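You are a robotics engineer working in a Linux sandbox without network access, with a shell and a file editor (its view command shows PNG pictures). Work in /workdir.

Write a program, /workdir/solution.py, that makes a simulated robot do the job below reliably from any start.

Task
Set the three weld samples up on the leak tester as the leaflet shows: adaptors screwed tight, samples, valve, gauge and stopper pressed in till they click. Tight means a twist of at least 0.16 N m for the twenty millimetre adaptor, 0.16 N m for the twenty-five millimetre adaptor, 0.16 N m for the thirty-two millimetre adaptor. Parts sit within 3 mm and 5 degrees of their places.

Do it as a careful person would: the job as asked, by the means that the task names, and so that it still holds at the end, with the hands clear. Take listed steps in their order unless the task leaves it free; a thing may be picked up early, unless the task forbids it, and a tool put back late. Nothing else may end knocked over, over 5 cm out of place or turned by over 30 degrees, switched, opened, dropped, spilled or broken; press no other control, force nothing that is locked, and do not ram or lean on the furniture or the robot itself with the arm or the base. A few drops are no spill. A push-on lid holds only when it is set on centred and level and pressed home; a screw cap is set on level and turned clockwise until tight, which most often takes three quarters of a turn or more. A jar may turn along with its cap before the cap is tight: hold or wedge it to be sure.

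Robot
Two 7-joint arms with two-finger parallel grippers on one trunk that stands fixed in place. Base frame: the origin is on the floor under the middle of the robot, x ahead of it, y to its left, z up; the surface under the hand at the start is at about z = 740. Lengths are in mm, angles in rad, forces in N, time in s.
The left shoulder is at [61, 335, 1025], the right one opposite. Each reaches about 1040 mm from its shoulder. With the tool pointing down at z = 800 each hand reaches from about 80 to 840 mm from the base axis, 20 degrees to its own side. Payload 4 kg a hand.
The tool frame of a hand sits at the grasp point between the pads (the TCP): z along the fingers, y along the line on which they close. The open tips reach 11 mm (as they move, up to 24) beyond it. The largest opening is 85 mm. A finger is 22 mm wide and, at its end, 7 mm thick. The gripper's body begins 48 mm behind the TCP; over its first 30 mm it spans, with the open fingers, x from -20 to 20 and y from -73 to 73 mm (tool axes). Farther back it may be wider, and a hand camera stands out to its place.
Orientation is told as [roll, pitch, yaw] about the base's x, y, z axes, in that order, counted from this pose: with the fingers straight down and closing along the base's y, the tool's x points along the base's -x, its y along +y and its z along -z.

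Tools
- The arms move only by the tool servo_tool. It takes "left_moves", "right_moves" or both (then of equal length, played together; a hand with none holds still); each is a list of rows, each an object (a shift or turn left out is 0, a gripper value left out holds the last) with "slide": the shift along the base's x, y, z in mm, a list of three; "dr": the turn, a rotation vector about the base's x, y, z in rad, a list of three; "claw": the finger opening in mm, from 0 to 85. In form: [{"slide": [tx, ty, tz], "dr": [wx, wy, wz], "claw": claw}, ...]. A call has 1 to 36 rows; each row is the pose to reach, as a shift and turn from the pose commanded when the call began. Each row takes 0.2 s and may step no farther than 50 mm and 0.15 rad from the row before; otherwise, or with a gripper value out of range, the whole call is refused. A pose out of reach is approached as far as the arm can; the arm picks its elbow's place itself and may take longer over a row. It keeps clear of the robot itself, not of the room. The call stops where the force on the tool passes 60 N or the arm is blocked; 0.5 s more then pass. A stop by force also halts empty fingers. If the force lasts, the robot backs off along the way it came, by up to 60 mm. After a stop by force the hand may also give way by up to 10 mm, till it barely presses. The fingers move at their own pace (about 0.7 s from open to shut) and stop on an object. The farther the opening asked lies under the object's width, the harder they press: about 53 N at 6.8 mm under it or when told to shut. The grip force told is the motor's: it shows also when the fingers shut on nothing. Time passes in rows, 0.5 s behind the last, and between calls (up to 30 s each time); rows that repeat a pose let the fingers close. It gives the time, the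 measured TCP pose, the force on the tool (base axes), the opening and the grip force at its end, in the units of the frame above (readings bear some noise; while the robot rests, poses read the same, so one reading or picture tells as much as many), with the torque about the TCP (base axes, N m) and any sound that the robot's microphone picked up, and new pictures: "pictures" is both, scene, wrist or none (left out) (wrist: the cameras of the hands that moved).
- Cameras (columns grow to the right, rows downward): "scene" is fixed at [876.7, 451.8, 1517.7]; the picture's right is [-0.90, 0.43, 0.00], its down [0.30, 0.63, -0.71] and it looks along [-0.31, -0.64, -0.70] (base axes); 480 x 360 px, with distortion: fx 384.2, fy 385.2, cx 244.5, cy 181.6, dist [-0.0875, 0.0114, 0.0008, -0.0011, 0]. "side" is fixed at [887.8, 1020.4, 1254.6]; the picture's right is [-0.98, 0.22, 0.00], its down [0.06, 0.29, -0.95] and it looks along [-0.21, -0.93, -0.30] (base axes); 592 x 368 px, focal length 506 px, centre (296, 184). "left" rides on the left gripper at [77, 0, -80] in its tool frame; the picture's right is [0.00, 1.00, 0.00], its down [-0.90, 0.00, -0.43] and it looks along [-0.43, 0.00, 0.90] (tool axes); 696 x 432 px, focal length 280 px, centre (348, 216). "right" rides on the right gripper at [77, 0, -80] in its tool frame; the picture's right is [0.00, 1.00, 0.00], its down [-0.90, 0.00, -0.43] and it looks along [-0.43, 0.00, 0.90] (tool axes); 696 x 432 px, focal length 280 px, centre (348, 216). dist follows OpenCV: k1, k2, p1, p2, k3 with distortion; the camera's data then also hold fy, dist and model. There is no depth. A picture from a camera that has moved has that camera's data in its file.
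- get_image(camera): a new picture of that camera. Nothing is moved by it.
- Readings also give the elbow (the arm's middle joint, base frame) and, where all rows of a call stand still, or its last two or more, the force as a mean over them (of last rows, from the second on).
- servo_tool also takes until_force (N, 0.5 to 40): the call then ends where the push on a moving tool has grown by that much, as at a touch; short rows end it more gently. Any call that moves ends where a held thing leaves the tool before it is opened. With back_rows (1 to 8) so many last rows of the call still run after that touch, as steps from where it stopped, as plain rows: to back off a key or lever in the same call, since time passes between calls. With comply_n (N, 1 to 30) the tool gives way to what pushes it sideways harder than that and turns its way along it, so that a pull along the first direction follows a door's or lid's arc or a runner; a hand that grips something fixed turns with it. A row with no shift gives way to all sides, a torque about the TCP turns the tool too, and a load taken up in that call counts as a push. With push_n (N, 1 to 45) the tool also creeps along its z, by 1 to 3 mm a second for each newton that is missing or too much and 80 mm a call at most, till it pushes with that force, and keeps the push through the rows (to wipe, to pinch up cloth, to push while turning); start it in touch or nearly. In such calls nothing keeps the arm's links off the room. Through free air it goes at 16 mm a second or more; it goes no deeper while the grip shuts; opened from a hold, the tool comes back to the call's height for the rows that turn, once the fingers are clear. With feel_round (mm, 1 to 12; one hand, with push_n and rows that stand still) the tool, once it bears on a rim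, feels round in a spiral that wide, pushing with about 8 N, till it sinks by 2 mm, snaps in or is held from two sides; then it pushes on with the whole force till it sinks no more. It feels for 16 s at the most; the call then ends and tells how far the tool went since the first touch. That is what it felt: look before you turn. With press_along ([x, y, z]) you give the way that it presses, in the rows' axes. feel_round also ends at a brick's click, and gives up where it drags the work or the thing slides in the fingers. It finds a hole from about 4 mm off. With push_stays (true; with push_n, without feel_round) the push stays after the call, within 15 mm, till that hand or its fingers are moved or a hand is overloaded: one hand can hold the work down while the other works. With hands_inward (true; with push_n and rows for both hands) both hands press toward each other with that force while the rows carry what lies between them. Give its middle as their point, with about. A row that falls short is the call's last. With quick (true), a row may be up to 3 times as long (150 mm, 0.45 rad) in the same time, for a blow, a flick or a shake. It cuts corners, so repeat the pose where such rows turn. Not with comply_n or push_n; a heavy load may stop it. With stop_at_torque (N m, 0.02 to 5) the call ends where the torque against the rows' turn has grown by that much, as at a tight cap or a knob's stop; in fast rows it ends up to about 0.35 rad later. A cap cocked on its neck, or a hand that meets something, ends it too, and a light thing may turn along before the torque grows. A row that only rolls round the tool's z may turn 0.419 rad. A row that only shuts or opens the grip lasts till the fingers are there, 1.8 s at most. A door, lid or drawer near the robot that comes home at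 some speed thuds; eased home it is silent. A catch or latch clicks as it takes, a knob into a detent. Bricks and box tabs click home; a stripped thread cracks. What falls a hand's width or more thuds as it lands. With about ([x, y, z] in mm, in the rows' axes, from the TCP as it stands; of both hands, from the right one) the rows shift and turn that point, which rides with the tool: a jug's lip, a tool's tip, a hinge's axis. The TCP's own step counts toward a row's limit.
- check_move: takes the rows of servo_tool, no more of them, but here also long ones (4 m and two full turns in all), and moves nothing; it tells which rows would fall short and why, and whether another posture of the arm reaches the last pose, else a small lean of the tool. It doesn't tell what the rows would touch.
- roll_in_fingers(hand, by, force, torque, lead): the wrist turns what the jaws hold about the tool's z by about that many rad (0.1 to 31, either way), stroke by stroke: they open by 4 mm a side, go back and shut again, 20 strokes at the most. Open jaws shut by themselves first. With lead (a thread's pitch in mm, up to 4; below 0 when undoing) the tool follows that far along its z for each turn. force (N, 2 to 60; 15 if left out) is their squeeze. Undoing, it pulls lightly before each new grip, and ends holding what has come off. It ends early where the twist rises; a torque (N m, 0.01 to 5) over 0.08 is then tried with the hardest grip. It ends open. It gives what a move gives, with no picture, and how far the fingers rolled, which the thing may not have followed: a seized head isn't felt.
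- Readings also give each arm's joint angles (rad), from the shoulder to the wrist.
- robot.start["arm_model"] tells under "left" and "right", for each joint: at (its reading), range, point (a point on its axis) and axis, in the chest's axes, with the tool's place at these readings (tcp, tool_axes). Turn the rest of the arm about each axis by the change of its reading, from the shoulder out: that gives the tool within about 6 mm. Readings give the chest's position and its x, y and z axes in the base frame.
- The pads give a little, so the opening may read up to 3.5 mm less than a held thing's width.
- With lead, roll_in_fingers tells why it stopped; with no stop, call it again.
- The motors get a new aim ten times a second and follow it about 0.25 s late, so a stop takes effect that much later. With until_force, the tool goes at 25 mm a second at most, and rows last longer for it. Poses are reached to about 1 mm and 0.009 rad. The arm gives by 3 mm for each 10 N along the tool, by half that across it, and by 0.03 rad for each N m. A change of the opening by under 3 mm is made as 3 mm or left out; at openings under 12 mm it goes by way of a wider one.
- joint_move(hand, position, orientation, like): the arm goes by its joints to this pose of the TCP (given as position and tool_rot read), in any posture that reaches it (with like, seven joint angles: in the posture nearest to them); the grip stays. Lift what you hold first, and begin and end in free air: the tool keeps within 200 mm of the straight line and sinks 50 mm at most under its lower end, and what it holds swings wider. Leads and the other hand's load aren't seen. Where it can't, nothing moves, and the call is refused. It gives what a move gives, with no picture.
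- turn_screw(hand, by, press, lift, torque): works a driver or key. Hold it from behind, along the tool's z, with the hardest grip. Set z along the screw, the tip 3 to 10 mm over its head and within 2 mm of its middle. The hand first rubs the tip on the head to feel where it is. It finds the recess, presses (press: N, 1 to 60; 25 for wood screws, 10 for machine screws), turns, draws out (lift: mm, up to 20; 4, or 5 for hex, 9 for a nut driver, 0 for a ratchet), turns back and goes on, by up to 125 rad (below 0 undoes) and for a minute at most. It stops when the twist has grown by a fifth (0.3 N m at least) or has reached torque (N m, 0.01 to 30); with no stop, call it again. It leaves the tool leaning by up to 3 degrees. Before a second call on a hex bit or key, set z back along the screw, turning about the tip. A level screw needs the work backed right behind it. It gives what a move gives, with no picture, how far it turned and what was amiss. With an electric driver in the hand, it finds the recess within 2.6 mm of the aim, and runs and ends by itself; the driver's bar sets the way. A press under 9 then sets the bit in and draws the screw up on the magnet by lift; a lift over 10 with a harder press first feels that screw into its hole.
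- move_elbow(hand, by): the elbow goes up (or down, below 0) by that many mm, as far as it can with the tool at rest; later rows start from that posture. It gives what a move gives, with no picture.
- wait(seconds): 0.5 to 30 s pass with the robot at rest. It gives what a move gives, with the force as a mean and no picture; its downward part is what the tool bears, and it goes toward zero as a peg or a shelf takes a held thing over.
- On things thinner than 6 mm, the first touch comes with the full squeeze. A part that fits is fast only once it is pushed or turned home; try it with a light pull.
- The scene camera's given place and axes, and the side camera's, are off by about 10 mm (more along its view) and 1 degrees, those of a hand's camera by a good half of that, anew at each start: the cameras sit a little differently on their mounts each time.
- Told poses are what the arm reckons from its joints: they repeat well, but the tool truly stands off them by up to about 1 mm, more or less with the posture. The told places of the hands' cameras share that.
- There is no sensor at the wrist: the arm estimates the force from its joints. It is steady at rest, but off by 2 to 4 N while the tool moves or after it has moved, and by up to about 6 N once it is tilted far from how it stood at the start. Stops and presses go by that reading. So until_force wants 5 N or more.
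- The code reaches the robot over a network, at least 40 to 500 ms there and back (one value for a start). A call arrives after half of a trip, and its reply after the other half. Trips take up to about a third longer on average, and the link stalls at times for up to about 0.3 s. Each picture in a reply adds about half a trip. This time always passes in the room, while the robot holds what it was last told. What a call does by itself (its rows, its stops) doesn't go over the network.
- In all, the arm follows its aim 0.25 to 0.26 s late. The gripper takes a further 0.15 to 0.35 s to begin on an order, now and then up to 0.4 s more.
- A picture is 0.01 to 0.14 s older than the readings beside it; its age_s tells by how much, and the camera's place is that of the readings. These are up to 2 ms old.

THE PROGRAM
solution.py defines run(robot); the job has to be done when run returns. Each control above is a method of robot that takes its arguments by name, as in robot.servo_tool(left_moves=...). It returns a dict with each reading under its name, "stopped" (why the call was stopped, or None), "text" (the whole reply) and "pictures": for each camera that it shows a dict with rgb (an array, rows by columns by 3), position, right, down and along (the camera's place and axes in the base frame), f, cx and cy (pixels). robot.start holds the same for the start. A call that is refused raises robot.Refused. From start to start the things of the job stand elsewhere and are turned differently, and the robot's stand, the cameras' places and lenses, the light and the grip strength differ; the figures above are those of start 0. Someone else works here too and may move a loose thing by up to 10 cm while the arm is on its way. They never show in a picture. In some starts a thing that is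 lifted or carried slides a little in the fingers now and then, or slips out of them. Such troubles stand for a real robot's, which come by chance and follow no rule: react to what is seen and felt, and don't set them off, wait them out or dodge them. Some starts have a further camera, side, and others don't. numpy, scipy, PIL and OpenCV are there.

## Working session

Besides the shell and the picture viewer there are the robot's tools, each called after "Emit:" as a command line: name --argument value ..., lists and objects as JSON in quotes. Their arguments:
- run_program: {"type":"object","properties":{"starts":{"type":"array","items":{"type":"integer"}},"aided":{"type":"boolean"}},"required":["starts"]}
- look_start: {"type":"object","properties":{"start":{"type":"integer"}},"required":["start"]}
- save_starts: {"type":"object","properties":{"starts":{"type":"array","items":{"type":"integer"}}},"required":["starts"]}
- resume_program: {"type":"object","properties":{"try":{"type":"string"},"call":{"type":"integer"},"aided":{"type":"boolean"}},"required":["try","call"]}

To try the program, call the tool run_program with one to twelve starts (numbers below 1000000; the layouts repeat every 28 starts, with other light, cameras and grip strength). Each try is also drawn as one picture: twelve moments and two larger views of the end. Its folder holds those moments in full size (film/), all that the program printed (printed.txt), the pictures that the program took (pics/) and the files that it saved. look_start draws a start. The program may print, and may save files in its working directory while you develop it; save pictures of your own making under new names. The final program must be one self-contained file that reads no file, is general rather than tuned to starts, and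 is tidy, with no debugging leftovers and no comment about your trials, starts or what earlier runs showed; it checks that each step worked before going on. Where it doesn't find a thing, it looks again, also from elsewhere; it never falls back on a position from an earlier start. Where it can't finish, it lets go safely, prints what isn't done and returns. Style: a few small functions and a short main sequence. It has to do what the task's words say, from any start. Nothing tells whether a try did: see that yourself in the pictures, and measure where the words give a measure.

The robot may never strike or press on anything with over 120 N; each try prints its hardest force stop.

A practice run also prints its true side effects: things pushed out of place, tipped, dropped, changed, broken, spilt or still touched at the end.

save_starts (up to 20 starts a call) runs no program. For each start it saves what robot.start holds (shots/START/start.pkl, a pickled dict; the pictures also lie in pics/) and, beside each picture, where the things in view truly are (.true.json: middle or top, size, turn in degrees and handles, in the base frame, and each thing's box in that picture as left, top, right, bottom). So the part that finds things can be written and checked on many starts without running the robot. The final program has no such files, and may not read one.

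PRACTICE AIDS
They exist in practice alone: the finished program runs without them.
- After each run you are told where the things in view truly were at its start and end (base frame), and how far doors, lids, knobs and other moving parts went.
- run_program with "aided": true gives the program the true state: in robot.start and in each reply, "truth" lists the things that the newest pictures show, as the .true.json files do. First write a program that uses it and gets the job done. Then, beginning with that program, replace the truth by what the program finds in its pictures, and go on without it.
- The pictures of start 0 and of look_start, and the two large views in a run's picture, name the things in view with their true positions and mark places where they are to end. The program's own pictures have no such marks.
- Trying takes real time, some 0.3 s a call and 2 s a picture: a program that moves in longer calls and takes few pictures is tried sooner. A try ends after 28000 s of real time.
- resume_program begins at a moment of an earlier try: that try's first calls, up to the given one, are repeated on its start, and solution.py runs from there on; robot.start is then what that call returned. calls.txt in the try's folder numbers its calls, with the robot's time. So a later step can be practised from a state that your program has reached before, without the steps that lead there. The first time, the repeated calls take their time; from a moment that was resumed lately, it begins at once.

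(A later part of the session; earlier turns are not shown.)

```bash
cd /workdir; ls runs | tail -15; head -120 runs/026_start56/dev.txt
```

```text
025_start45
025_start46
025_start48
026_start29
026_start32
026_start33
026_start35
026_start39
026_start40
026_start42
026_start43
026_start47
026_start49
026_start56
026_start84
calibrated right 6 0.61
  found 32 mm sample 0.48 [581.99  -9.26 759.56]
  found 25 mm sample 0.58 [644.04  92.89 755.9 ]
  found 20 mm sample 0.61 [825.29 -77.8  753.59]
  found 32 mm adaptor 0.47 [ 958.78 -117.69  756.01]
  found 25 mm adaptor 0.45 [ 418.53 -172.86  756.01]
  found 20 mm adaptor 0.37 [ 498.24 -189.41  756.01]
  found valve 0.42 [ 578.49 -139.    754.81]
  found gauge 0.54 [ 631.92 -293.72  755.41]
  found stopper 0.49 [ 358.29 -357.04  760.01]
46 fit_part 25 mm adaptor right 39 0.2 [0. 0.]
  again 0.46 0.9
  descend 65.6 [-0.63  0.42  0.03] F [-2.5  0.4  1.8] T 0.1 gap 47.1 0.0  
  descend 73.2 [0.18 0.64 6.23] F [-0.8  2.6 -3.5] T 0.06 gap 38.8 47.2 (right hand): the force on the to 
  descend 74.4 [0.38 0.34 6.33] F [-0.7  0.5  2.1] T 0.12 gap 38.8 47.4 (right hand): the force on the to 
  turn 1.90 5.7 77.8 [0.18 0.84 5.93] F [0.  2.9 1.6] T 0.1 gap 38.8 47.3  
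  turn 4.97 4.1 96.5 [0.78 0.94 4.83] F [0.9 3.8 0.7] T 0.07 gap 38.4 46.5  
  turn 4.97 2.6 115.7 [0.58 1.14 2.73] F [1.6 3.  0.7] T 0.11 gap 38.8 47.5  
  turn 4.97 1.0 134.9 [0.48 1.04 1.73] F [1.3 4.2 3.3] T 0.05 gap 38.4 47.6  
  turn 2.35 0.2 150.2 [-0.92  1.24  0.53] F [-1.8  2.9  0.5] T -0.2 gap 38.8 46.6  (right hand): the torque grew by 
   twist 0.13 0.71 0.12 
159 fit_part 20 mm adaptor right 34 0.3 [0. 0.]
  again 0.43 0.5
  descend 165.6 [ 0.69 -0.01 -0.35] F [-0.6  0.   1. ] T 0.09 gap 42.6 0.1  
  descend 174.6 [-0.21  0.76  5.75] F [-1.  -0.2  2.3] T 0.05 gap 33.4 47.4 (right hand): the force on the to 
  descend 175.7 [-0.31  0.66  5.75] F [0. 0. 2.] T 0.15 gap 33.4 46.8 (right hand): the force on the to 
  turn 0.07 5.7 176.5 [-0.31  0.76  5.75] F [-2.5  1.6  2.2] T 0.17 gap 33.4 47.1  
  turn 4.97 4.1 195.6 [1.29 1.66 4.75] F [0.7 3.8 0.9] T 0.13 gap 33.8 46.6  
  turn 4.97 2.6 214.6 [1.59 1.86 3.25] F [1.4 1.6 0.4] T 0.09 gap 33.4 46.9  
  turn 4.97 1.0 232.7 [1.29 1.66 2.25] F [-0.4  3.   0.6] T 0.06 gap 33.8 47.0  
  turn 3.88 -0.3 250.6 [-0.01  1.56  0.25] F [-2.1  0.8  1. ] T 0.0 gap 33.1 48.1  (right hand): the torque grew by 
   twist 0.07 0.75 0.07 
258 drag_part 32 mm adaptor right 0 4.9 [60. 60.]
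  again 0.0 0.0
Setback at 265 s: the 32 mm adaptor isn't where it was
calibrated right 6 0.57
  seen 25 mm adaptor 0.43 [-0.27  0.47  0.13]
  seen 20 mm adaptor 0.46 [-0.2   0.56  0.4 ]
  found 32 mm sample 0.51 [581.59  -9.17 759.59]
  found 25 mm sample 0.56 [642.73  92.66 755.93]
  found 20 mm sample 0.6 [824.74 -76.79 753.62]
  found 32 mm adaptor 0.44 [ 959.48 -116.74  756.04]
  found valve 0.38 [ 578.8  -138.68  754.84]
  found gauge 0.51 [ 632.2  -293.34  755.44]
  found stopper 0.48 [ 357.94 -357.09  760.04]
311 drag_part 32 mm adaptor right 0 4.9 [60. 60.]
  again 0.0 0.0
Setback at 334 s: the 32 mm adaptor isn't where it was
calibrated right 6 0.61
  seen 25 mm adaptor 0.44 [-0.13 -0.06 -0.04]
  seen 20 mm adaptor 0.46 [-0.06  0.02 -0.06]
  found 32 mm sample 0.53 [582.09  -9.01 759.62]
  found 25 mm sample 0.58 [643.88  93.39 755.95]
  found 20 mm sample 0.63 [825.   -77.13 753.65]
  found 32 mm adaptor 0.47 [ 958.62 -117.06  756.07]
  found valve 0.41 [ 579.41 -138.52  754.86]
  found gauge 0.53 [ 631.99 -293.65  755.46]
  found stopper 0.51 [ 358.41 -357.08  760.07]
377 drag_part 32 mm adaptor right 0 4.9 [60. 60.]
  again 0.0 0.0
Setback at 400 s: the 32 mm adaptor isn't where it was
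calibrated right 6 0.61
  seen 25 mm adaptor 0.47 [-0.41 -0.05  0.09]
  seen 20 mm adaptor 0.44 [-0.25  0.    0.17]
  found 32 mm sample 0.54 [581.55  -8.95 759.64]
  found 25 mm sample 0.58 [643.99  92.98 755.98]
  found 20 mm sample 0.64 [824.58 -77.14 753.67]
  found 32 mm adaptor 0.48 [ 958.6  -117.17  756.09]
  found valve 0.42 [ 579.07 -138.54  754.89]
  found gauge 0.48 [ 632.33 -293.17  755.49]
  found stopper 0.48 [ 358.31 -357.08  760.09]
455 drag_part 32 mm adaptor right 0 5.2 [60. 60.]
  again 0.0 0.0
Setback at 478 s: the 32 mm adaptor isn't where it was
calibrated right 6 0.64
  seen 25 mm adaptor 0.44 [-0.67 -0.14  0.05]
  seen 20 mm adaptor 0.44 [-0.32  0.02  0.04]
  found 32 mm sample 0.56 [582.28  -9.35 759.67]
  found 25 mm sample 0.57 [644.01  92.89 756.  ]
  found 20 mm sample 0.63 [825.61 -77.59 753.7 ]
  found 32 mm adaptor 0.48 [ 959.81 -117.69  756.12]
  found valve 0.43 [ 578.48 -139.12  754.91]
  found gauge 0.49 [ 632.   -293.48  755.51]
  found stopper 0.55 [ 358.69 -356.7   760.12]
514 drag_part 32 mm adaptor right 0 5.4 [60. 60.]
  again 0.0 0.0
Setback at 540 s: the 32 mm adaptor isn't where it was
calibrated right 6 0.61
  seen 25 mm adaptor 0.44 [-0.18  0.08 -0.17]
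  seen 20 mm adaptor 0.46 [-0.02  0.06  0.06]
  found 32 mm sample 0.49 [582.33  -9.03 759.68]
  found 25 mm sample 0.58 [643.13  92.83 756.01]
  found 20 mm sample 0.6 [824.81 -77.32 753.71]
  found 32 mm adaptor 0.45 [ 958.53 -117.21  756.13]
  found valve 0.45 [ 578.67 -138.38  754.92]
  found gauge 0.52 [ 631.9  -293.43  755.52]
  found stopper 0.49 [ 358.36 -356.97  760.13]
577 drag_part 32 mm adaptor right 0 5.4 [60. 60.]
  again 0.0 0.0
Setback at 602 s: the 32 mm adaptor isn't where it was
calibrated right 6 0.61
  seen 25 mm adaptor 0.44 [-0.3  -0.02  0.04]
  seen 20 mm adaptor 0.46 [-0.2   0.12  0.22]
  found 32 mm sample 0.58 [581.88  -8.92 759.7 ]
  found 25 mm sample 0.57 [643.77  93.4  756.04]
  found 20 mm sample 0.63 [824.95 -76.74 753.73]
  found 32 mm adaptor 0.46 [ 959.07 -117.18  756.15]
  found valve 0.39 [ 578.85 -138.39  754.95]
  found gauge 0.48 [ 632.36 -293.15  755.55]
  found stopper 0.46 [ 358.33 -356.82  760.15]
646 drag_part 32 mm adaptor right 0 5.1 [60. 60.]
  again 0.0 0.0
Setback at 667 s: the 32 mm adaptor isn't where it was
calibrated right 6 0.65
  seen 25 mm adaptor 0.41 [-0.17  0.14 -0.47]
  seen 20 mm adaptor 0.45 [-0.21  0.13 -0.07]
  found 32 mm sample 0.52 [581.03  -9.52 759.69]
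  found 25 mm sample 0.57 [643.46  92.59 756.02]
  found 20 mm sample 0.6 [824.62 -77.8  753.72]
  found 32 mm adaptor 0.45 [ 958.59 -117.94  756.14]
```

```bash
cd /workdir; grep -n -A75 "fit_part stopper" runs/026_start35/dev.txt | head -190 | cut -c1-190; ls runs/026_start35 runs/026_start35/film
```

```text
222:1180 fit_part stopper left 30 1.1 [8. 8.]
223-  again 0.42 0.8
224-  descend 1192.4 [ 0.11 -0.03 -1.18] F [ 1.2 -0.2  1.5] T 0.02 gap 38.1 0.0  
225-Setback at 1200 s: the left hand fell short: stopped in row 4 (left hand): the held thing left the tool; the commanded pose is now the measured one
226-calibrated left 6 0.6
227-  seen gauge 0.27 [-0.35  1.11 -0.25]
228-  seen valve 0.56 [-0.11  0.89 -1.83]
229-  seen 32 mm sample 0.52 [ 0.02  0.71 -0.49]
230-  found stopper 0.5 [538.45  52.11 759.93]
231:1243 fit_part stopper left 30 1.1 [8. 8.]
232-  again 0.42 0.6
233-  descend 1255.8 [ 0.02 -0.4  -0.57] F [ 0.  -0.2  1.1] T -0.02 gap 38.1 0.0  
234-  descend 1266.2 [-0.08  0.82 -1.21] F [2.  0.5 0.6] T -0.04 gap 31.7 37.1  
235-  push 9 1268.4 [ 0.32  0.62 -3.71] F [0.8 2.4 8.6] T -0.07 gap 31.7 36.8  
236-  push 16 1270.5 [ 0.42  0.52 -3.81] F [-0.1  3.9 15.7] T -0.08 gap 31.7 36.1  
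237-  push 2 1272.7 [ 0.02  0.62 -3.81] F [2.2 0.6 2.1] T -0.07 gap 31.7 36.5  
238-  seated 1272.7 [ 0.02  0.62 -3.81] F [2.2 0.6 2.1] T -0.07 gap 31.7 36.5  
239-1280 press_part stopper left 19.0 0.1 [9. 9.]
240-  descend 1286.0 [ 0.38 -0.5  -0.04] F [ 1.6 -0.5  1. ] T 0.16 gap 19.2 0.1  
241-  push 10 1288.1 [ 0.58 -0.7  -3.44] F [-0.6 -0.2 10.5] T 0.09 gap 19.2 0.0  
242-  push 17 1290.3 [ 0.48 -0.6  -3.44] F [-0.6 -0.7 16.7] T 0.11 gap 19.2 0.4  
243-  push 24 1292.4 [ 0.38 -0.5  -3.54] F [-1.4  0.1 24.2] T 0.11 gap 19.5 1.0  
244-  push 31 1294.5 [ 0.28 -0.4  -3.54] F [-2.   0.3 30.9] T 0.12 gap 19.5 2.3  
245-  push 38 1296.7 [ 0.28 -0.2  -3.54] F [-2.5  0.5 37.5] T 0.12 gap 20.0 3.3  
246-  push 45 1298.2 [ 1.28 -0.5  -3.04] F [ 0.9 -0.2  1.3] T -0.05 gap 19.2 0.1 (left hand): the held thing left  
247-  descend 1301.9 [-0.22 -0.6  -0.54] F [ 0.9 -0.6  1.1] T 0.01 gap 19.2 0.0  
248-  push 10 1304.1 [-0.02 -1.   -3.24] F [ 1.2 -0.2 10.2] T -0.12 gap 19.2 0.6  
249-  push 17 1306.2 [-0.02 -0.9  -3.34] F [ 0.7 -0.7 17.4] T -0.08 gap 19.5 1.2  
250-  push 24 1308.4 [ 0.18 -0.3  -3.34] F [-1.5 -0.3 23.6] T -0.02 gap 19.5 2.2  
251-  wiggle 24 1316.3 [611.8 -62.9 929.6] F [-4.2  2.9 24. ] T 0.02 gap 16.8 1.5  
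252-  push 10 1318.5 [ 0.48  0.1  -3.04] F [-0.5 -0.1  9.7] T 0.04 gap 16.8 1.6  
253-  push 17 1320.6 [ 0.48  0.   -3.14] F [-2.1  1.3 16.9] T 0.03 gap 16.8 2.0  
254-  push 24 1322.8 [ 0.38  0.   -3.14] F [-2.2  2.1 24.1] T 0.03 gap 16.8 1.3  
255-  push 31 1324.9 [ 0.28 -0.1  -3.14] F [-3.4  4.  31.1] T 0.0 gap 16.8 1.7  
256-  push 38 1327.0 [ 0.28 -0.2  -3.24] F [-5.6  5.6 38.3] T 0.02 gap 17.3 3.4  
257-  push 45 1329.7 [ 1.38 -0.2  -2.94] F [0.1 0.6 3.2] T 0.05 gap 16.3 0.3 (left hand): the arm was blocked; 
258-  shove 1330.9 [612.5 -63.2 929.7] F [1.3 1.3 1.6] T 0.04 gap 19.2 0.1 (left hand): the held thing left  
259-  descend 1335.9 [-0.42  0.3   0.86] F [2.  0.  0.7] T 0.19 gap 19.2 0.1  
260-  push 10 1338.0 [-0.22  0.2  -3.54] F [-1.7  1.3 10.4] T 0.33 gap 19.5 0.1  
261-  push 17 1340.2 [-0.12  0.1  -3.64] F [-3.6  2.6 17.6] T 0.35 gap 19.5 1.0  
262-  push 32 1342.3 [-0.02 -0.3  -3.84] F [-10.1   6.4  31.6] T 0.38 gap 20.0 2.6  
263-  wiggle 32 1350.2 [611.8 -64.6 929.4] F [-8.   3.8 32.3] T 0.05 gap 17.6 1.7  
264-  push 10 1352.3 [ 0.58 -1.3  -3.14] F [-0.9 -0.8  9.6] T 0.04 gap 17.3 0.0  
265-  push 17 1354.5 [ 0.58 -1.4  -3.24] F [-2.5 -0.1 16.6] T 0.07 gap 17.3 1.5  
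266-  push 24 1356.7 [ 0.48 -1.1  -3.24] F [-3.1 -0.6 24.3] T 0.1 gap 17.6 2.7  
267-  push 31 1358.8 [ 0.28 -0.2  -3.14] F [-2.6 -1.5 30.5] T 0.06 gap 17.9 4.6  
268-  push 38 1361.0 [ 0.18  0.2  -3.24] F [-2.1 -2.4 37.7] T 0.08 gap 18.4 6.0  
269-  push 45 1363.6 [ 0.88  0.6  -2.74] F [-0.2  0.2  2. ] T 0.04 gap 17.3 0.9 (left hand): the arm was blocked; 
270-  shove 1364.8 [612.  -63.  929.9] F [ 1.5 -1.3  0.9] T 0.06 gap 20.0 0.0 (left hand): the held thing left  
271-Setback at 1367 s: the stopper doesn't click
272-calibrated left 6 0.62
273-  seen gauge 0.22 [-0.22  0.1  -1.2 ]
274-  seen valve 0.51 [-0.04  0.42 -2.35]
275-  seen 32 mm sample 0.44 [-0.24 -0.11  0.67]
276-  found stopper 0.5 [604.66 -60.85 883.66]
277:1422 fit_part stopper left 30 1.1 [8. 8.]
278-  descend 1440.1 [ 0.22  0.52 -0.41] F [ 1.2 -0.8  1. ] T 0.06 gap 37.6 0.1  
279-  push 9 1443.6 [ 0.02  0.62 -0.71] F [-1.6  0.7  9.1] T 0.04 gap 31.7 38.5  
280-  push 16 1445.8 [ 0.02  0.52 -0.71] F [-3.6  4.  15.4] T 0.01 gap 31.7 38.3  
281-  push 2 1447.9 [ 0.02  0.72 -0.61] F [ 0.  -0.7  2.6] T 0.04 gap 31.7 38.6  
282-  seated 1447.9 [ 0.02  0.72 -0.61] F [ 0.  -0.7  2.6] T 0.04 gap 31.7 38.6  
283-1455 press_part stopper left 19.0 0.1 [9. 9.]
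284-  descend 1462.9 [ 0.45 -0.41 -0.74] F [0.5 0.8 1.4] T 0.02 gap 19.2 0.1  
285-  push 10 1465.0 [ 0.95 -0.41 -3.14] F [-0.9  3.1 10.5] T -0.06 gap 19.2 0.0  
286-  push 17 1467.2 [ 0.85 -0.31 -3.14] F [-1.7  2.4 17.4] T -0.03 gap 19.5 1.0  
287-  push 24 1469.3 [ 0.55 -0.31 -3.24] F [-1.7  2.6 23.8] T -0.03 gap 19.5 1.5  
288-  push 31 1471.5 [ 0.25 -0.11 -3.34] F [-0.9  3.3 30.3] T -0.05 gap 19.5 2.1  
289-  push 38 1473.7 [ 0.15 -0.11 -3.44] F [-2.2  3.5 37.4] T -0.04 gap 20.0 3.2  
290-  push 45 1475.8 [-0.05 -0.21 -3.44] F [-2.   3.9 45. ] T -0.04 gap 19.5 16.6  
291-  descend 1479.2 [-0.05 -0.31 -0.64] F [ 1.5 -1.   1.4] T 0.01 gap 19.2 0.0  
292-  push 10 1481.4 [ 0.15 -0.01 -3.04] F [-1.8  1.3 10.3] T -0.01 gap 19.2 0.1  
293-  push 17 1483.5 [ 0.05 -0.21 -3.14] F [-3.8  2.7 17.1] T 0.01 gap 19.5 1.0  
294-  push 24 1485.6 [-0.05 -0.11 -3.14] F [-4.7  3.1 23.5] T 0.0 gap 19.5 1.6  
295-  wiggle 24 1493.6 [608.1 -68.  929.3] F [-5.2  3.  23.7] T -0.01 gap 17.3 5.7  
296-  push 10 1496.2 [-0.35 -0.61 -3.24] F [ 2.2  0.2 -0.1] T -0.03 gap 19.5 0.1 (left hand): the held thing left  
297-  shove 1497.5 [608.3 -67.9 929.4] F [1.2 0.7 3.1] T -0.03 gap 19.5 0.1  
298-  descend 1500.9 [-0.25 -0.21  1.26] F [ 2.5 -0.6  0.4] T 0.11 gap 19.5 0.1  
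299-  push 10 1503.1 [-0.05 -0.11 -3.44] F [-1.   3.9  9.6] T -0.06 gap 19.5 0.7  
300-  push 17 1505.2 [ 0.45 -0.11 -3.44] F [-3.8  5.1 17.2] T -0.05 gap 20.0 1.0  
301-  push 32 1508.0 [-0.35 -1.31 -3.34] F [-5.3  4.4 32.2] T 0.02 gap 17.3 1.5  
302-  wiggle 32 1516.0 [608.6 -69.5 929.2] F [-4.4  2.5 32.2] T -0.04 gap 17.9 3.2  
303-  push 10 1518.1 [-0.55 -2.31 -3.34] F [ 0.9 -2.3 10.5] T -0.03 gap 17.6 0.2  
304-  push 17 1520.3 [-0.35 -1.91 -3.44] F [-0.6 -4.4 16.6] T 0.02 gap 17.9 2.2  
305-  push 24 1522.4 [-0.15 -1.61 -3.64] F [-2.5 -5.5 24.1] T 0.09 gap 18.4 4.1  
306-  push 31 1524.5 [-0.05 -1.31 -3.74] F [-3.8 -6.3 31.4] T 0.14 gap 18.9 6.2  
307-  push 38 1526.7 [-0.15 -1.01 -3.74] F [-5.1 -7.5 37.9] T 0.15 gap 19.2 7.4  
308-  push 45 1529.4 [ 0.95  0.19 -2.74] F [-0.2 -0.7  3.3] T -0.01 gap 17.3 0.1 (left hand): the arm was blocked  
309-  shove 1531.5 [610.6 -68.4 930.2] F [ 0.   1.1 10. ] T -0.03 gap 19.2 0.2  
310-Setback at 1534 s: the stopper doesn't click
311-calibrated left 6 0.61
312-  seen gauge 0.27 [-0.56  0.41 -0.58]
313-  seen valve 0.53 [-0.    0.42 -1.82]
314-  seen 32 mm sample 0.56 [ 0.03 -0.01  0.93]
315-  found stopper 0.42 [604.09 -61.42 883.24]
316:1577 fit_part stopper left 30 1.1 [8. 8.]
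317-  descend 1587.7 [-0.48  0.03 -0.01] F [ 1.5 -1.9  2.1] T 0.03 gap 38.1 0.1  
318-  push 9 1591.4 [-0.58  0.12  0.09] F [-0.4 -0.1  8.8] T -0.02 gap 31.2 37.2  
319-  push 16 1593.5 [-0.38  0.32 -0.01] F [-3.7  1.2 15.2] T -0.03 gap 31.2 36.7  
320-  push 2 1595.7 [-0.38  0.02  0.79] F [ 1.  -1.7  1.5] T 0.03 gap 31.2 36.4  
321-  seated 1595.7 [-0.38  0.02  0.79] F [ 1.  -1.7  1.5] T 0.03 gap 31.2 36.4  
322-1603 press_part stopper left 19.0 0.1 [9. 9.]
323-  descend 1609.8 [ 0.4  -0.32 -0.24] F [ 0.1 -0.1  0.5] T 0.02 gap 19.2 0.1  
324-  push 10 1611.9 [ 0.3  -0.32 -3.24] F [-1.3  1.8 10.1] T 0.01 gap 19.2 0.4  
325-  push 17 1614.0 [ 0.3  -0.32 -3.24] F [-2.2  2.3 16.9] T 0.02 gap 19.5 1.3  
326-  push 24 1616.2 [ 0.4  -0.32 -3.34] F [-3.6  3.4 24.2] T 0.01 gap 19.5 3.0  
327-  push 31 1618.3 [ 0.4  -0.22 -3.34] F [-3.6  3.5 31. ] T 0.02 gap 19.5 2.6  
328-  push 38 1620.5 [ 0.2  -0.22 -3.44] F [-3.   3.8 37.9] T 0.0 gap 19.5 2.7  
329-  push 45 1623.2 [ 0.3  -0.42 -3.54] F [-4.6  2.9 44.4] T -0.01 gap 19.5 3.4  
330-  descend 1626.9 [ 0.4  -0.02  0.16] F [ 1.7 -0.4  1.2] T -0.06 gap 18.9 0.1  
331-  push 10 1629.1 [ 0.9  -0.22 -3.44] F [-0.7  1.8 10.4] T -0.14 gap 18.9 0.6  
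332-  push 17 1631.2 [ 0.6  -0.22 -3.44] F [-1.2  1.9 17. ] T -0.11 gap 18.9 1.3  
333-  push 24 1633.4 [ 0.4  -0.12 -3.54] F [ 0.3  2.4 24.5] T -0.15 gap 19.2 1.5  
334-  wiggle 24 1641.3 [604.4 -70.  929.7] F [-2.2  1.2 24.6] T -0.1 gap 19.2 1.4  
335-  push 10 1643.4 [ 0.2  -0.92 -2.94] F [ 1.5 -1.6 10.2] T -0.09 gap 18.9 0.4  
336-  push 17 1645.6 [-0.1  -0.92 -3.04] F [ 0.7 -1.3 17.5] T -0.11 gap 19.2 1.5  
337-  push 24 1647.7 [-0.1  -0.82 -3.04] F [-1.1 -0.9 24.1] T -0.09 gap 19.2 2.0  
338-  push 31 1649.8 [ 0.   -0.72 -3.14] F [-2.7 -0.7 31.7] T -0.1 gap 19.2 2.5  
339-  push 38 1652.0 [-0.1  -0.62 -3.14] F [-4.  -2.  38.2] T -0.07 gap 19.5 2.8  
340-  push 45 1654.7 [ 0.7   0.28 -2.84] F [-0.2 -0.3  2.2] T 0.11 gap 18.9 0.2 (left hand): the arm was blocked  
341-  shove 1656.0 [604.8 -68.6 929.9] F [-0.7  0.2  5.4] T 0.09 gap 18.9 0.7  
342-  descend 1659.6 [-0.3  -0.82  2.76] F [ 1.2 -0.5 -0.1] T 0.23 gap 18.9 0.0  
343-  descend 1660.5 [-0.5  -0.52  2.66] F [-0.3 -0.3  0.4] T 0.12 gap 18.9 0.1  
344-  push 10 1662.7 [ 0.2  -0.92 -2.94] F [-1.   1.  10.5] T -0.14 gap 18.9 0.9  
345-  push 17 1664.9 [ 0.1  -0.82 -3.04] F [-1.5  1.  17.2] T -0.12 gap 18.9 1.0  
346-  push 32 1667.0 [ 0.1  -0.62 -3.14] F [-3.4  0.3 32.4] T -0.11 gap 19.2 1.9  
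347-  wiggle 32 1675.0 [604.1 -69.7 929.6] F [-5.   1.3 32.1] T -0.03 gap 17.6 2.0  
348-  push 10 1677.2 [-0.4  -0.52 -3.14] F [ 0.1 -3.4 10.3] T -0.09 gap 17.3 0.1  
349-  push 17 1679.9 [ 0.5  -0.32 -3.34] F [ 1.2 -3.5 16.3] T 0.11 gap 20.0 0.9  
350-  push 24 1682.0 [ 0.7  -0.22 -3.34] F [-1.9 -1.7 23.8] T 0.14 gap 19.2 2.1  
351-  push 31 1684.1 [ 0.6  -0.12 -3.34] F [-2.5 -1.4 31.6] T 0.14 gap 19.2 1.9  
352-  push 38 1686.3 [ 0.5  -0.12 -3.44] F [-2.8 -1.9 38.1] T 0.13 gap 19.2 1.6  
353-  push 45 1688.5 [ 0.3  -0.32 -3.54] F [-3.6 -0.5 45. ] T 0.1 gap 19.5 3.3  
354-  shove 1690.3 [606.1 -69.  930.1] F [-1.8 -0.1  2.3] T -0.09 gap 18.9 0.3 (left hand): the arm was blocked  
355-Setback at 1692 s: the stopper doesn't click
356-calibrated left 6 0.64
357-  seen gauge 0.25 [ 0.05  0.99 -1.02]
358-  seen valve 0.54 [ 0.22  0.29 -2.24]
359-  seen 32 mm sample 0.51 [0.66 0.23 0.4 ]
360-  found stopper 0.5 [605.14 -61.41 885.12]
361:1741 fit_part stopper left 30 1.1 [8. 8.]
362-  descend 1751.1 [-0.28  0.13  0.29] F [ 1.7 -1.9  0.9] T 0.21 gap 38.1 0.1  
363-  push 9 1754.6 [-0.49 -0.55  0.19] F [-0.7  0.   8.9] T 0.21 gap 31.2 36.6  
364-  push 16 1756.7 [-0.39 -0.35  0.09] F [-4.   1.7 15.6] T 0.21 gap 31.2 36.7  
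365-  push 2 1758.9 [-0.29 -0.55  0.19] F [ 1.4 -1.7  2. ] T 0.23 gap 31.2 36.6  
366-  seated 1758.9 [-0.29 -0.55  0.19] F [ 1.4 -1.7  2. ] T 0.23 gap 31.2 36.6  
367-1766 press_part stopper left 19.0 0.1 [9. 9.]
368-  descend 1778.0 [ 0.7   0.08 -0.44] F [ 0.1 -2.   1.4] T 0.2 gap 19.2 0.0  
369-  push 10 1780.1 [ 0.8  -0.22 -3.14] F [ 1.   1.5 10.2] T 0.15 gap 19.2 0.3  
370-  push 17 1782.2 [ 0.7  -0.22 -3.24] F [ 0.2  1.8 17.6] T 0.15 gap 19.5 1.0  
371-  push 24 1784.4 [ 0.1   0.08 -3.54] F [ 0.3  2.2 23.7] T 0.06 gap 19.5 2.3  
372-  push 31 1786.5 [-0.1  -0.02 -3.54] F [-0.9  3.2 31. ] T 0.06 gap 20.0 2.9  
373-  push 38 1788.6 [ 0.   -0.02 -3.64] F [-2.6  4.6 38.1] T 0.07 gap 20.0 2.6  
374-  push 45 1790.0 [ 0.4  -0.02 -3.14] F [ 0.4 -1.2  3.7] T -0.03 gap 16.0 0.5 (left hand): the held thing left  
375-  descend 1793.5 [-0.1  -0.42  0.86] F [ 1.3 -0.8  0.7] T 0.12 gap 19.2 0.0  
376-  push 10 1795.6 [ 0.3  -0.32 -3.04] F [-1.4  0.4  9.8] T 0.02 gap 19.2 0.3  
377-  push 17 1797.8 [ 0.2  -0.32 -3.04] F [-2.   0.4 16.6] T 0.03 gap 19.2 0.7  
378-  push 24 1799.9 [ 0.4  -0.32 -3.14] F [-3.6  1.8 23.9] T 0.02 gap 19.5 2.2  
379-  wiggle 24 1808.0 [604.  -69.5 929.7] F [-4.3  3.3 24.2] T 0.06 gap 17.3 1.7  
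380-  push 10 1810.7 [-0.5  -0.42 -3.24] F [-2.3  0.4 11.3] T 0.09 gap 16.3 0.4  
381-  push 17 1812.9 [ 0.8  -0.42 -3.34] F [-0.6 -1.1 16.9] T 0.08 gap 19.5 1.1  
382-  push 24 1815.0 [ 0.8  -0.42 -3.34] F [-1.2 -1.2 23.5] T 0.09 gap 20.0 2.0  
383-  push 31 1817.2 [-0.1  -0.52 -3.34] F [-2.1  1.4 31.8] T 0.03 gap 17.3 5.8  
384-  push 38 1819.3 [-0.1  -0.42 -3.34] F [-3.2  1.  37.6] T 0.06 gap 17.3 6.2  
385-  push 45 1821.5 [-0.1  -0.42 -3.34] F [-4.4  1.4 45.4] T 0.09 gap 17.3 5.7  
386-  shove 1823.4 [604.9 -69.1 929.6] F [ 0.  -0.9  3.1] T 0.04 gap 16.0 0.2 (left hand): the arm was blocked; 
387-  descend 1827.1 [ 0.3  -0.02 -0.04] F [ 0.1 -0.9 -0.1] T 0.13 gap 19.2 0.0  
388-  push 10 1829.2 [ 0.5  -0.22 -3.24] F [-0.3  2.2  9.9] T 0.0 gap 19.5 1.0  
389-  push 17 1831.4 [ 0.3  -0.22 -3.34] F [-0.1  2.1 16.6] T 0.0 gap 19.5 1.2  
390-  push 32 1833.6 [ 0.3  -0.12 -3.44] F [-2.4  3.3 32.1] T 0.02 gap 19.5 1.5  
391-  wiggle 32 1841.6 [604.9 -70.5 929.3] F [-2.3  0.2 31.8] T 0.12 gap 17.3 2.5  
392-  push 10 1843.7 [ 0.8  -1.42 -3.24] F [ 2.1 -2.2  9.9] T 0.05 gap 16.8 0.8  
393-  push 17 1845.9 [ 0.4  -1.32 -3.34] F [ 3.3 -3.9 16.7] T 0.12 gap 17.3 2.0  
394-  push 24 1848.0 [ 0.3  -1.12 -3.24] F [ 2.2 -4.8 23.9] T 0.1 gap 17.6 3.9  
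395-  push 31 1850.1 [-0.1  -0.92 -3.34] F [ 2.5 -5.9 31.3] T 0.08 gap 17.9 5.5  
396-  push 38 1852.3 [ 0.   -0.72 -3.64] F [ 1.3 -6.8 38.3] T 0.12 gap 17.9 6.4  
397-  push 45 1854.9 [ 0.8   0.28 -2.44] F [ 0.1 -0.5  4.2] T -0.05 gap 16.3 0.0 (left hand): the arm was blocked; 
398-  shove 1856.1 [604.7 -68.8 930.2] F [-0.2 -1.1 -0.3] T -0.04 gap 19.2 0.3 (left hand): the held thing left  
399-Setback at 1859 s: the stopper doesn't click
400-calibrated left 6 0.62
401-  seen gauge 0.28 [-0.14  0.68 -0.34]
402-  seen valve 0.55 [ 0.08  0.26 -2.35]
403-  seen 32 mm sample 0.58 [0.37 0.31 1.53]
404-  found stopper 0.47 [603.83 -60.86 883.78]
405:1910 fit_part stopper left 30 1.1 [8. 8.]
406-  descend 1927.0 [-0.39  0.04 -0.71] F [0.4 0.3 1.4] T 0.17 gap 38.4 0.1  
407-  push 9 1930.5 [-0.29 -0.45 -0.21] F [-1.2  2.1  9. ] T 0.14 gap 31.2 38.8  
408-  push 16 1932.6 [-0.19 -0.25 -0.31] F [-4.3  3.6 15.4] T 0.12 gap 31.2 39.1  
409-  push 2 1934.8 [-0.09 -0.45 -0.11] F [0.6 0.3 1.9] T 0.15 gap 31.2 38.7  
410-  seated 1934.8 [-0.09 -0.45 -0.11] F [0.6 0.3 1.9] T 0.15 gap 31.2 38.7  
411-1941 press_part stopper left 19.0 0.1 [9. 9.]
runs/026_start35:
calls.txt
dev.txt
film
film.png
kept.pkl
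log.pkl
pics
printed.txt
solution.py

runs/026_start35/film:
00_0s.png
01_101s.png
02_225s.png
03_451s.png
04_874s.png
05_1194s.png
06_1469s.png
07_2005s.png
08_2736s.png
09_3375s.png
10_3940s.png
11_4578s.png
```

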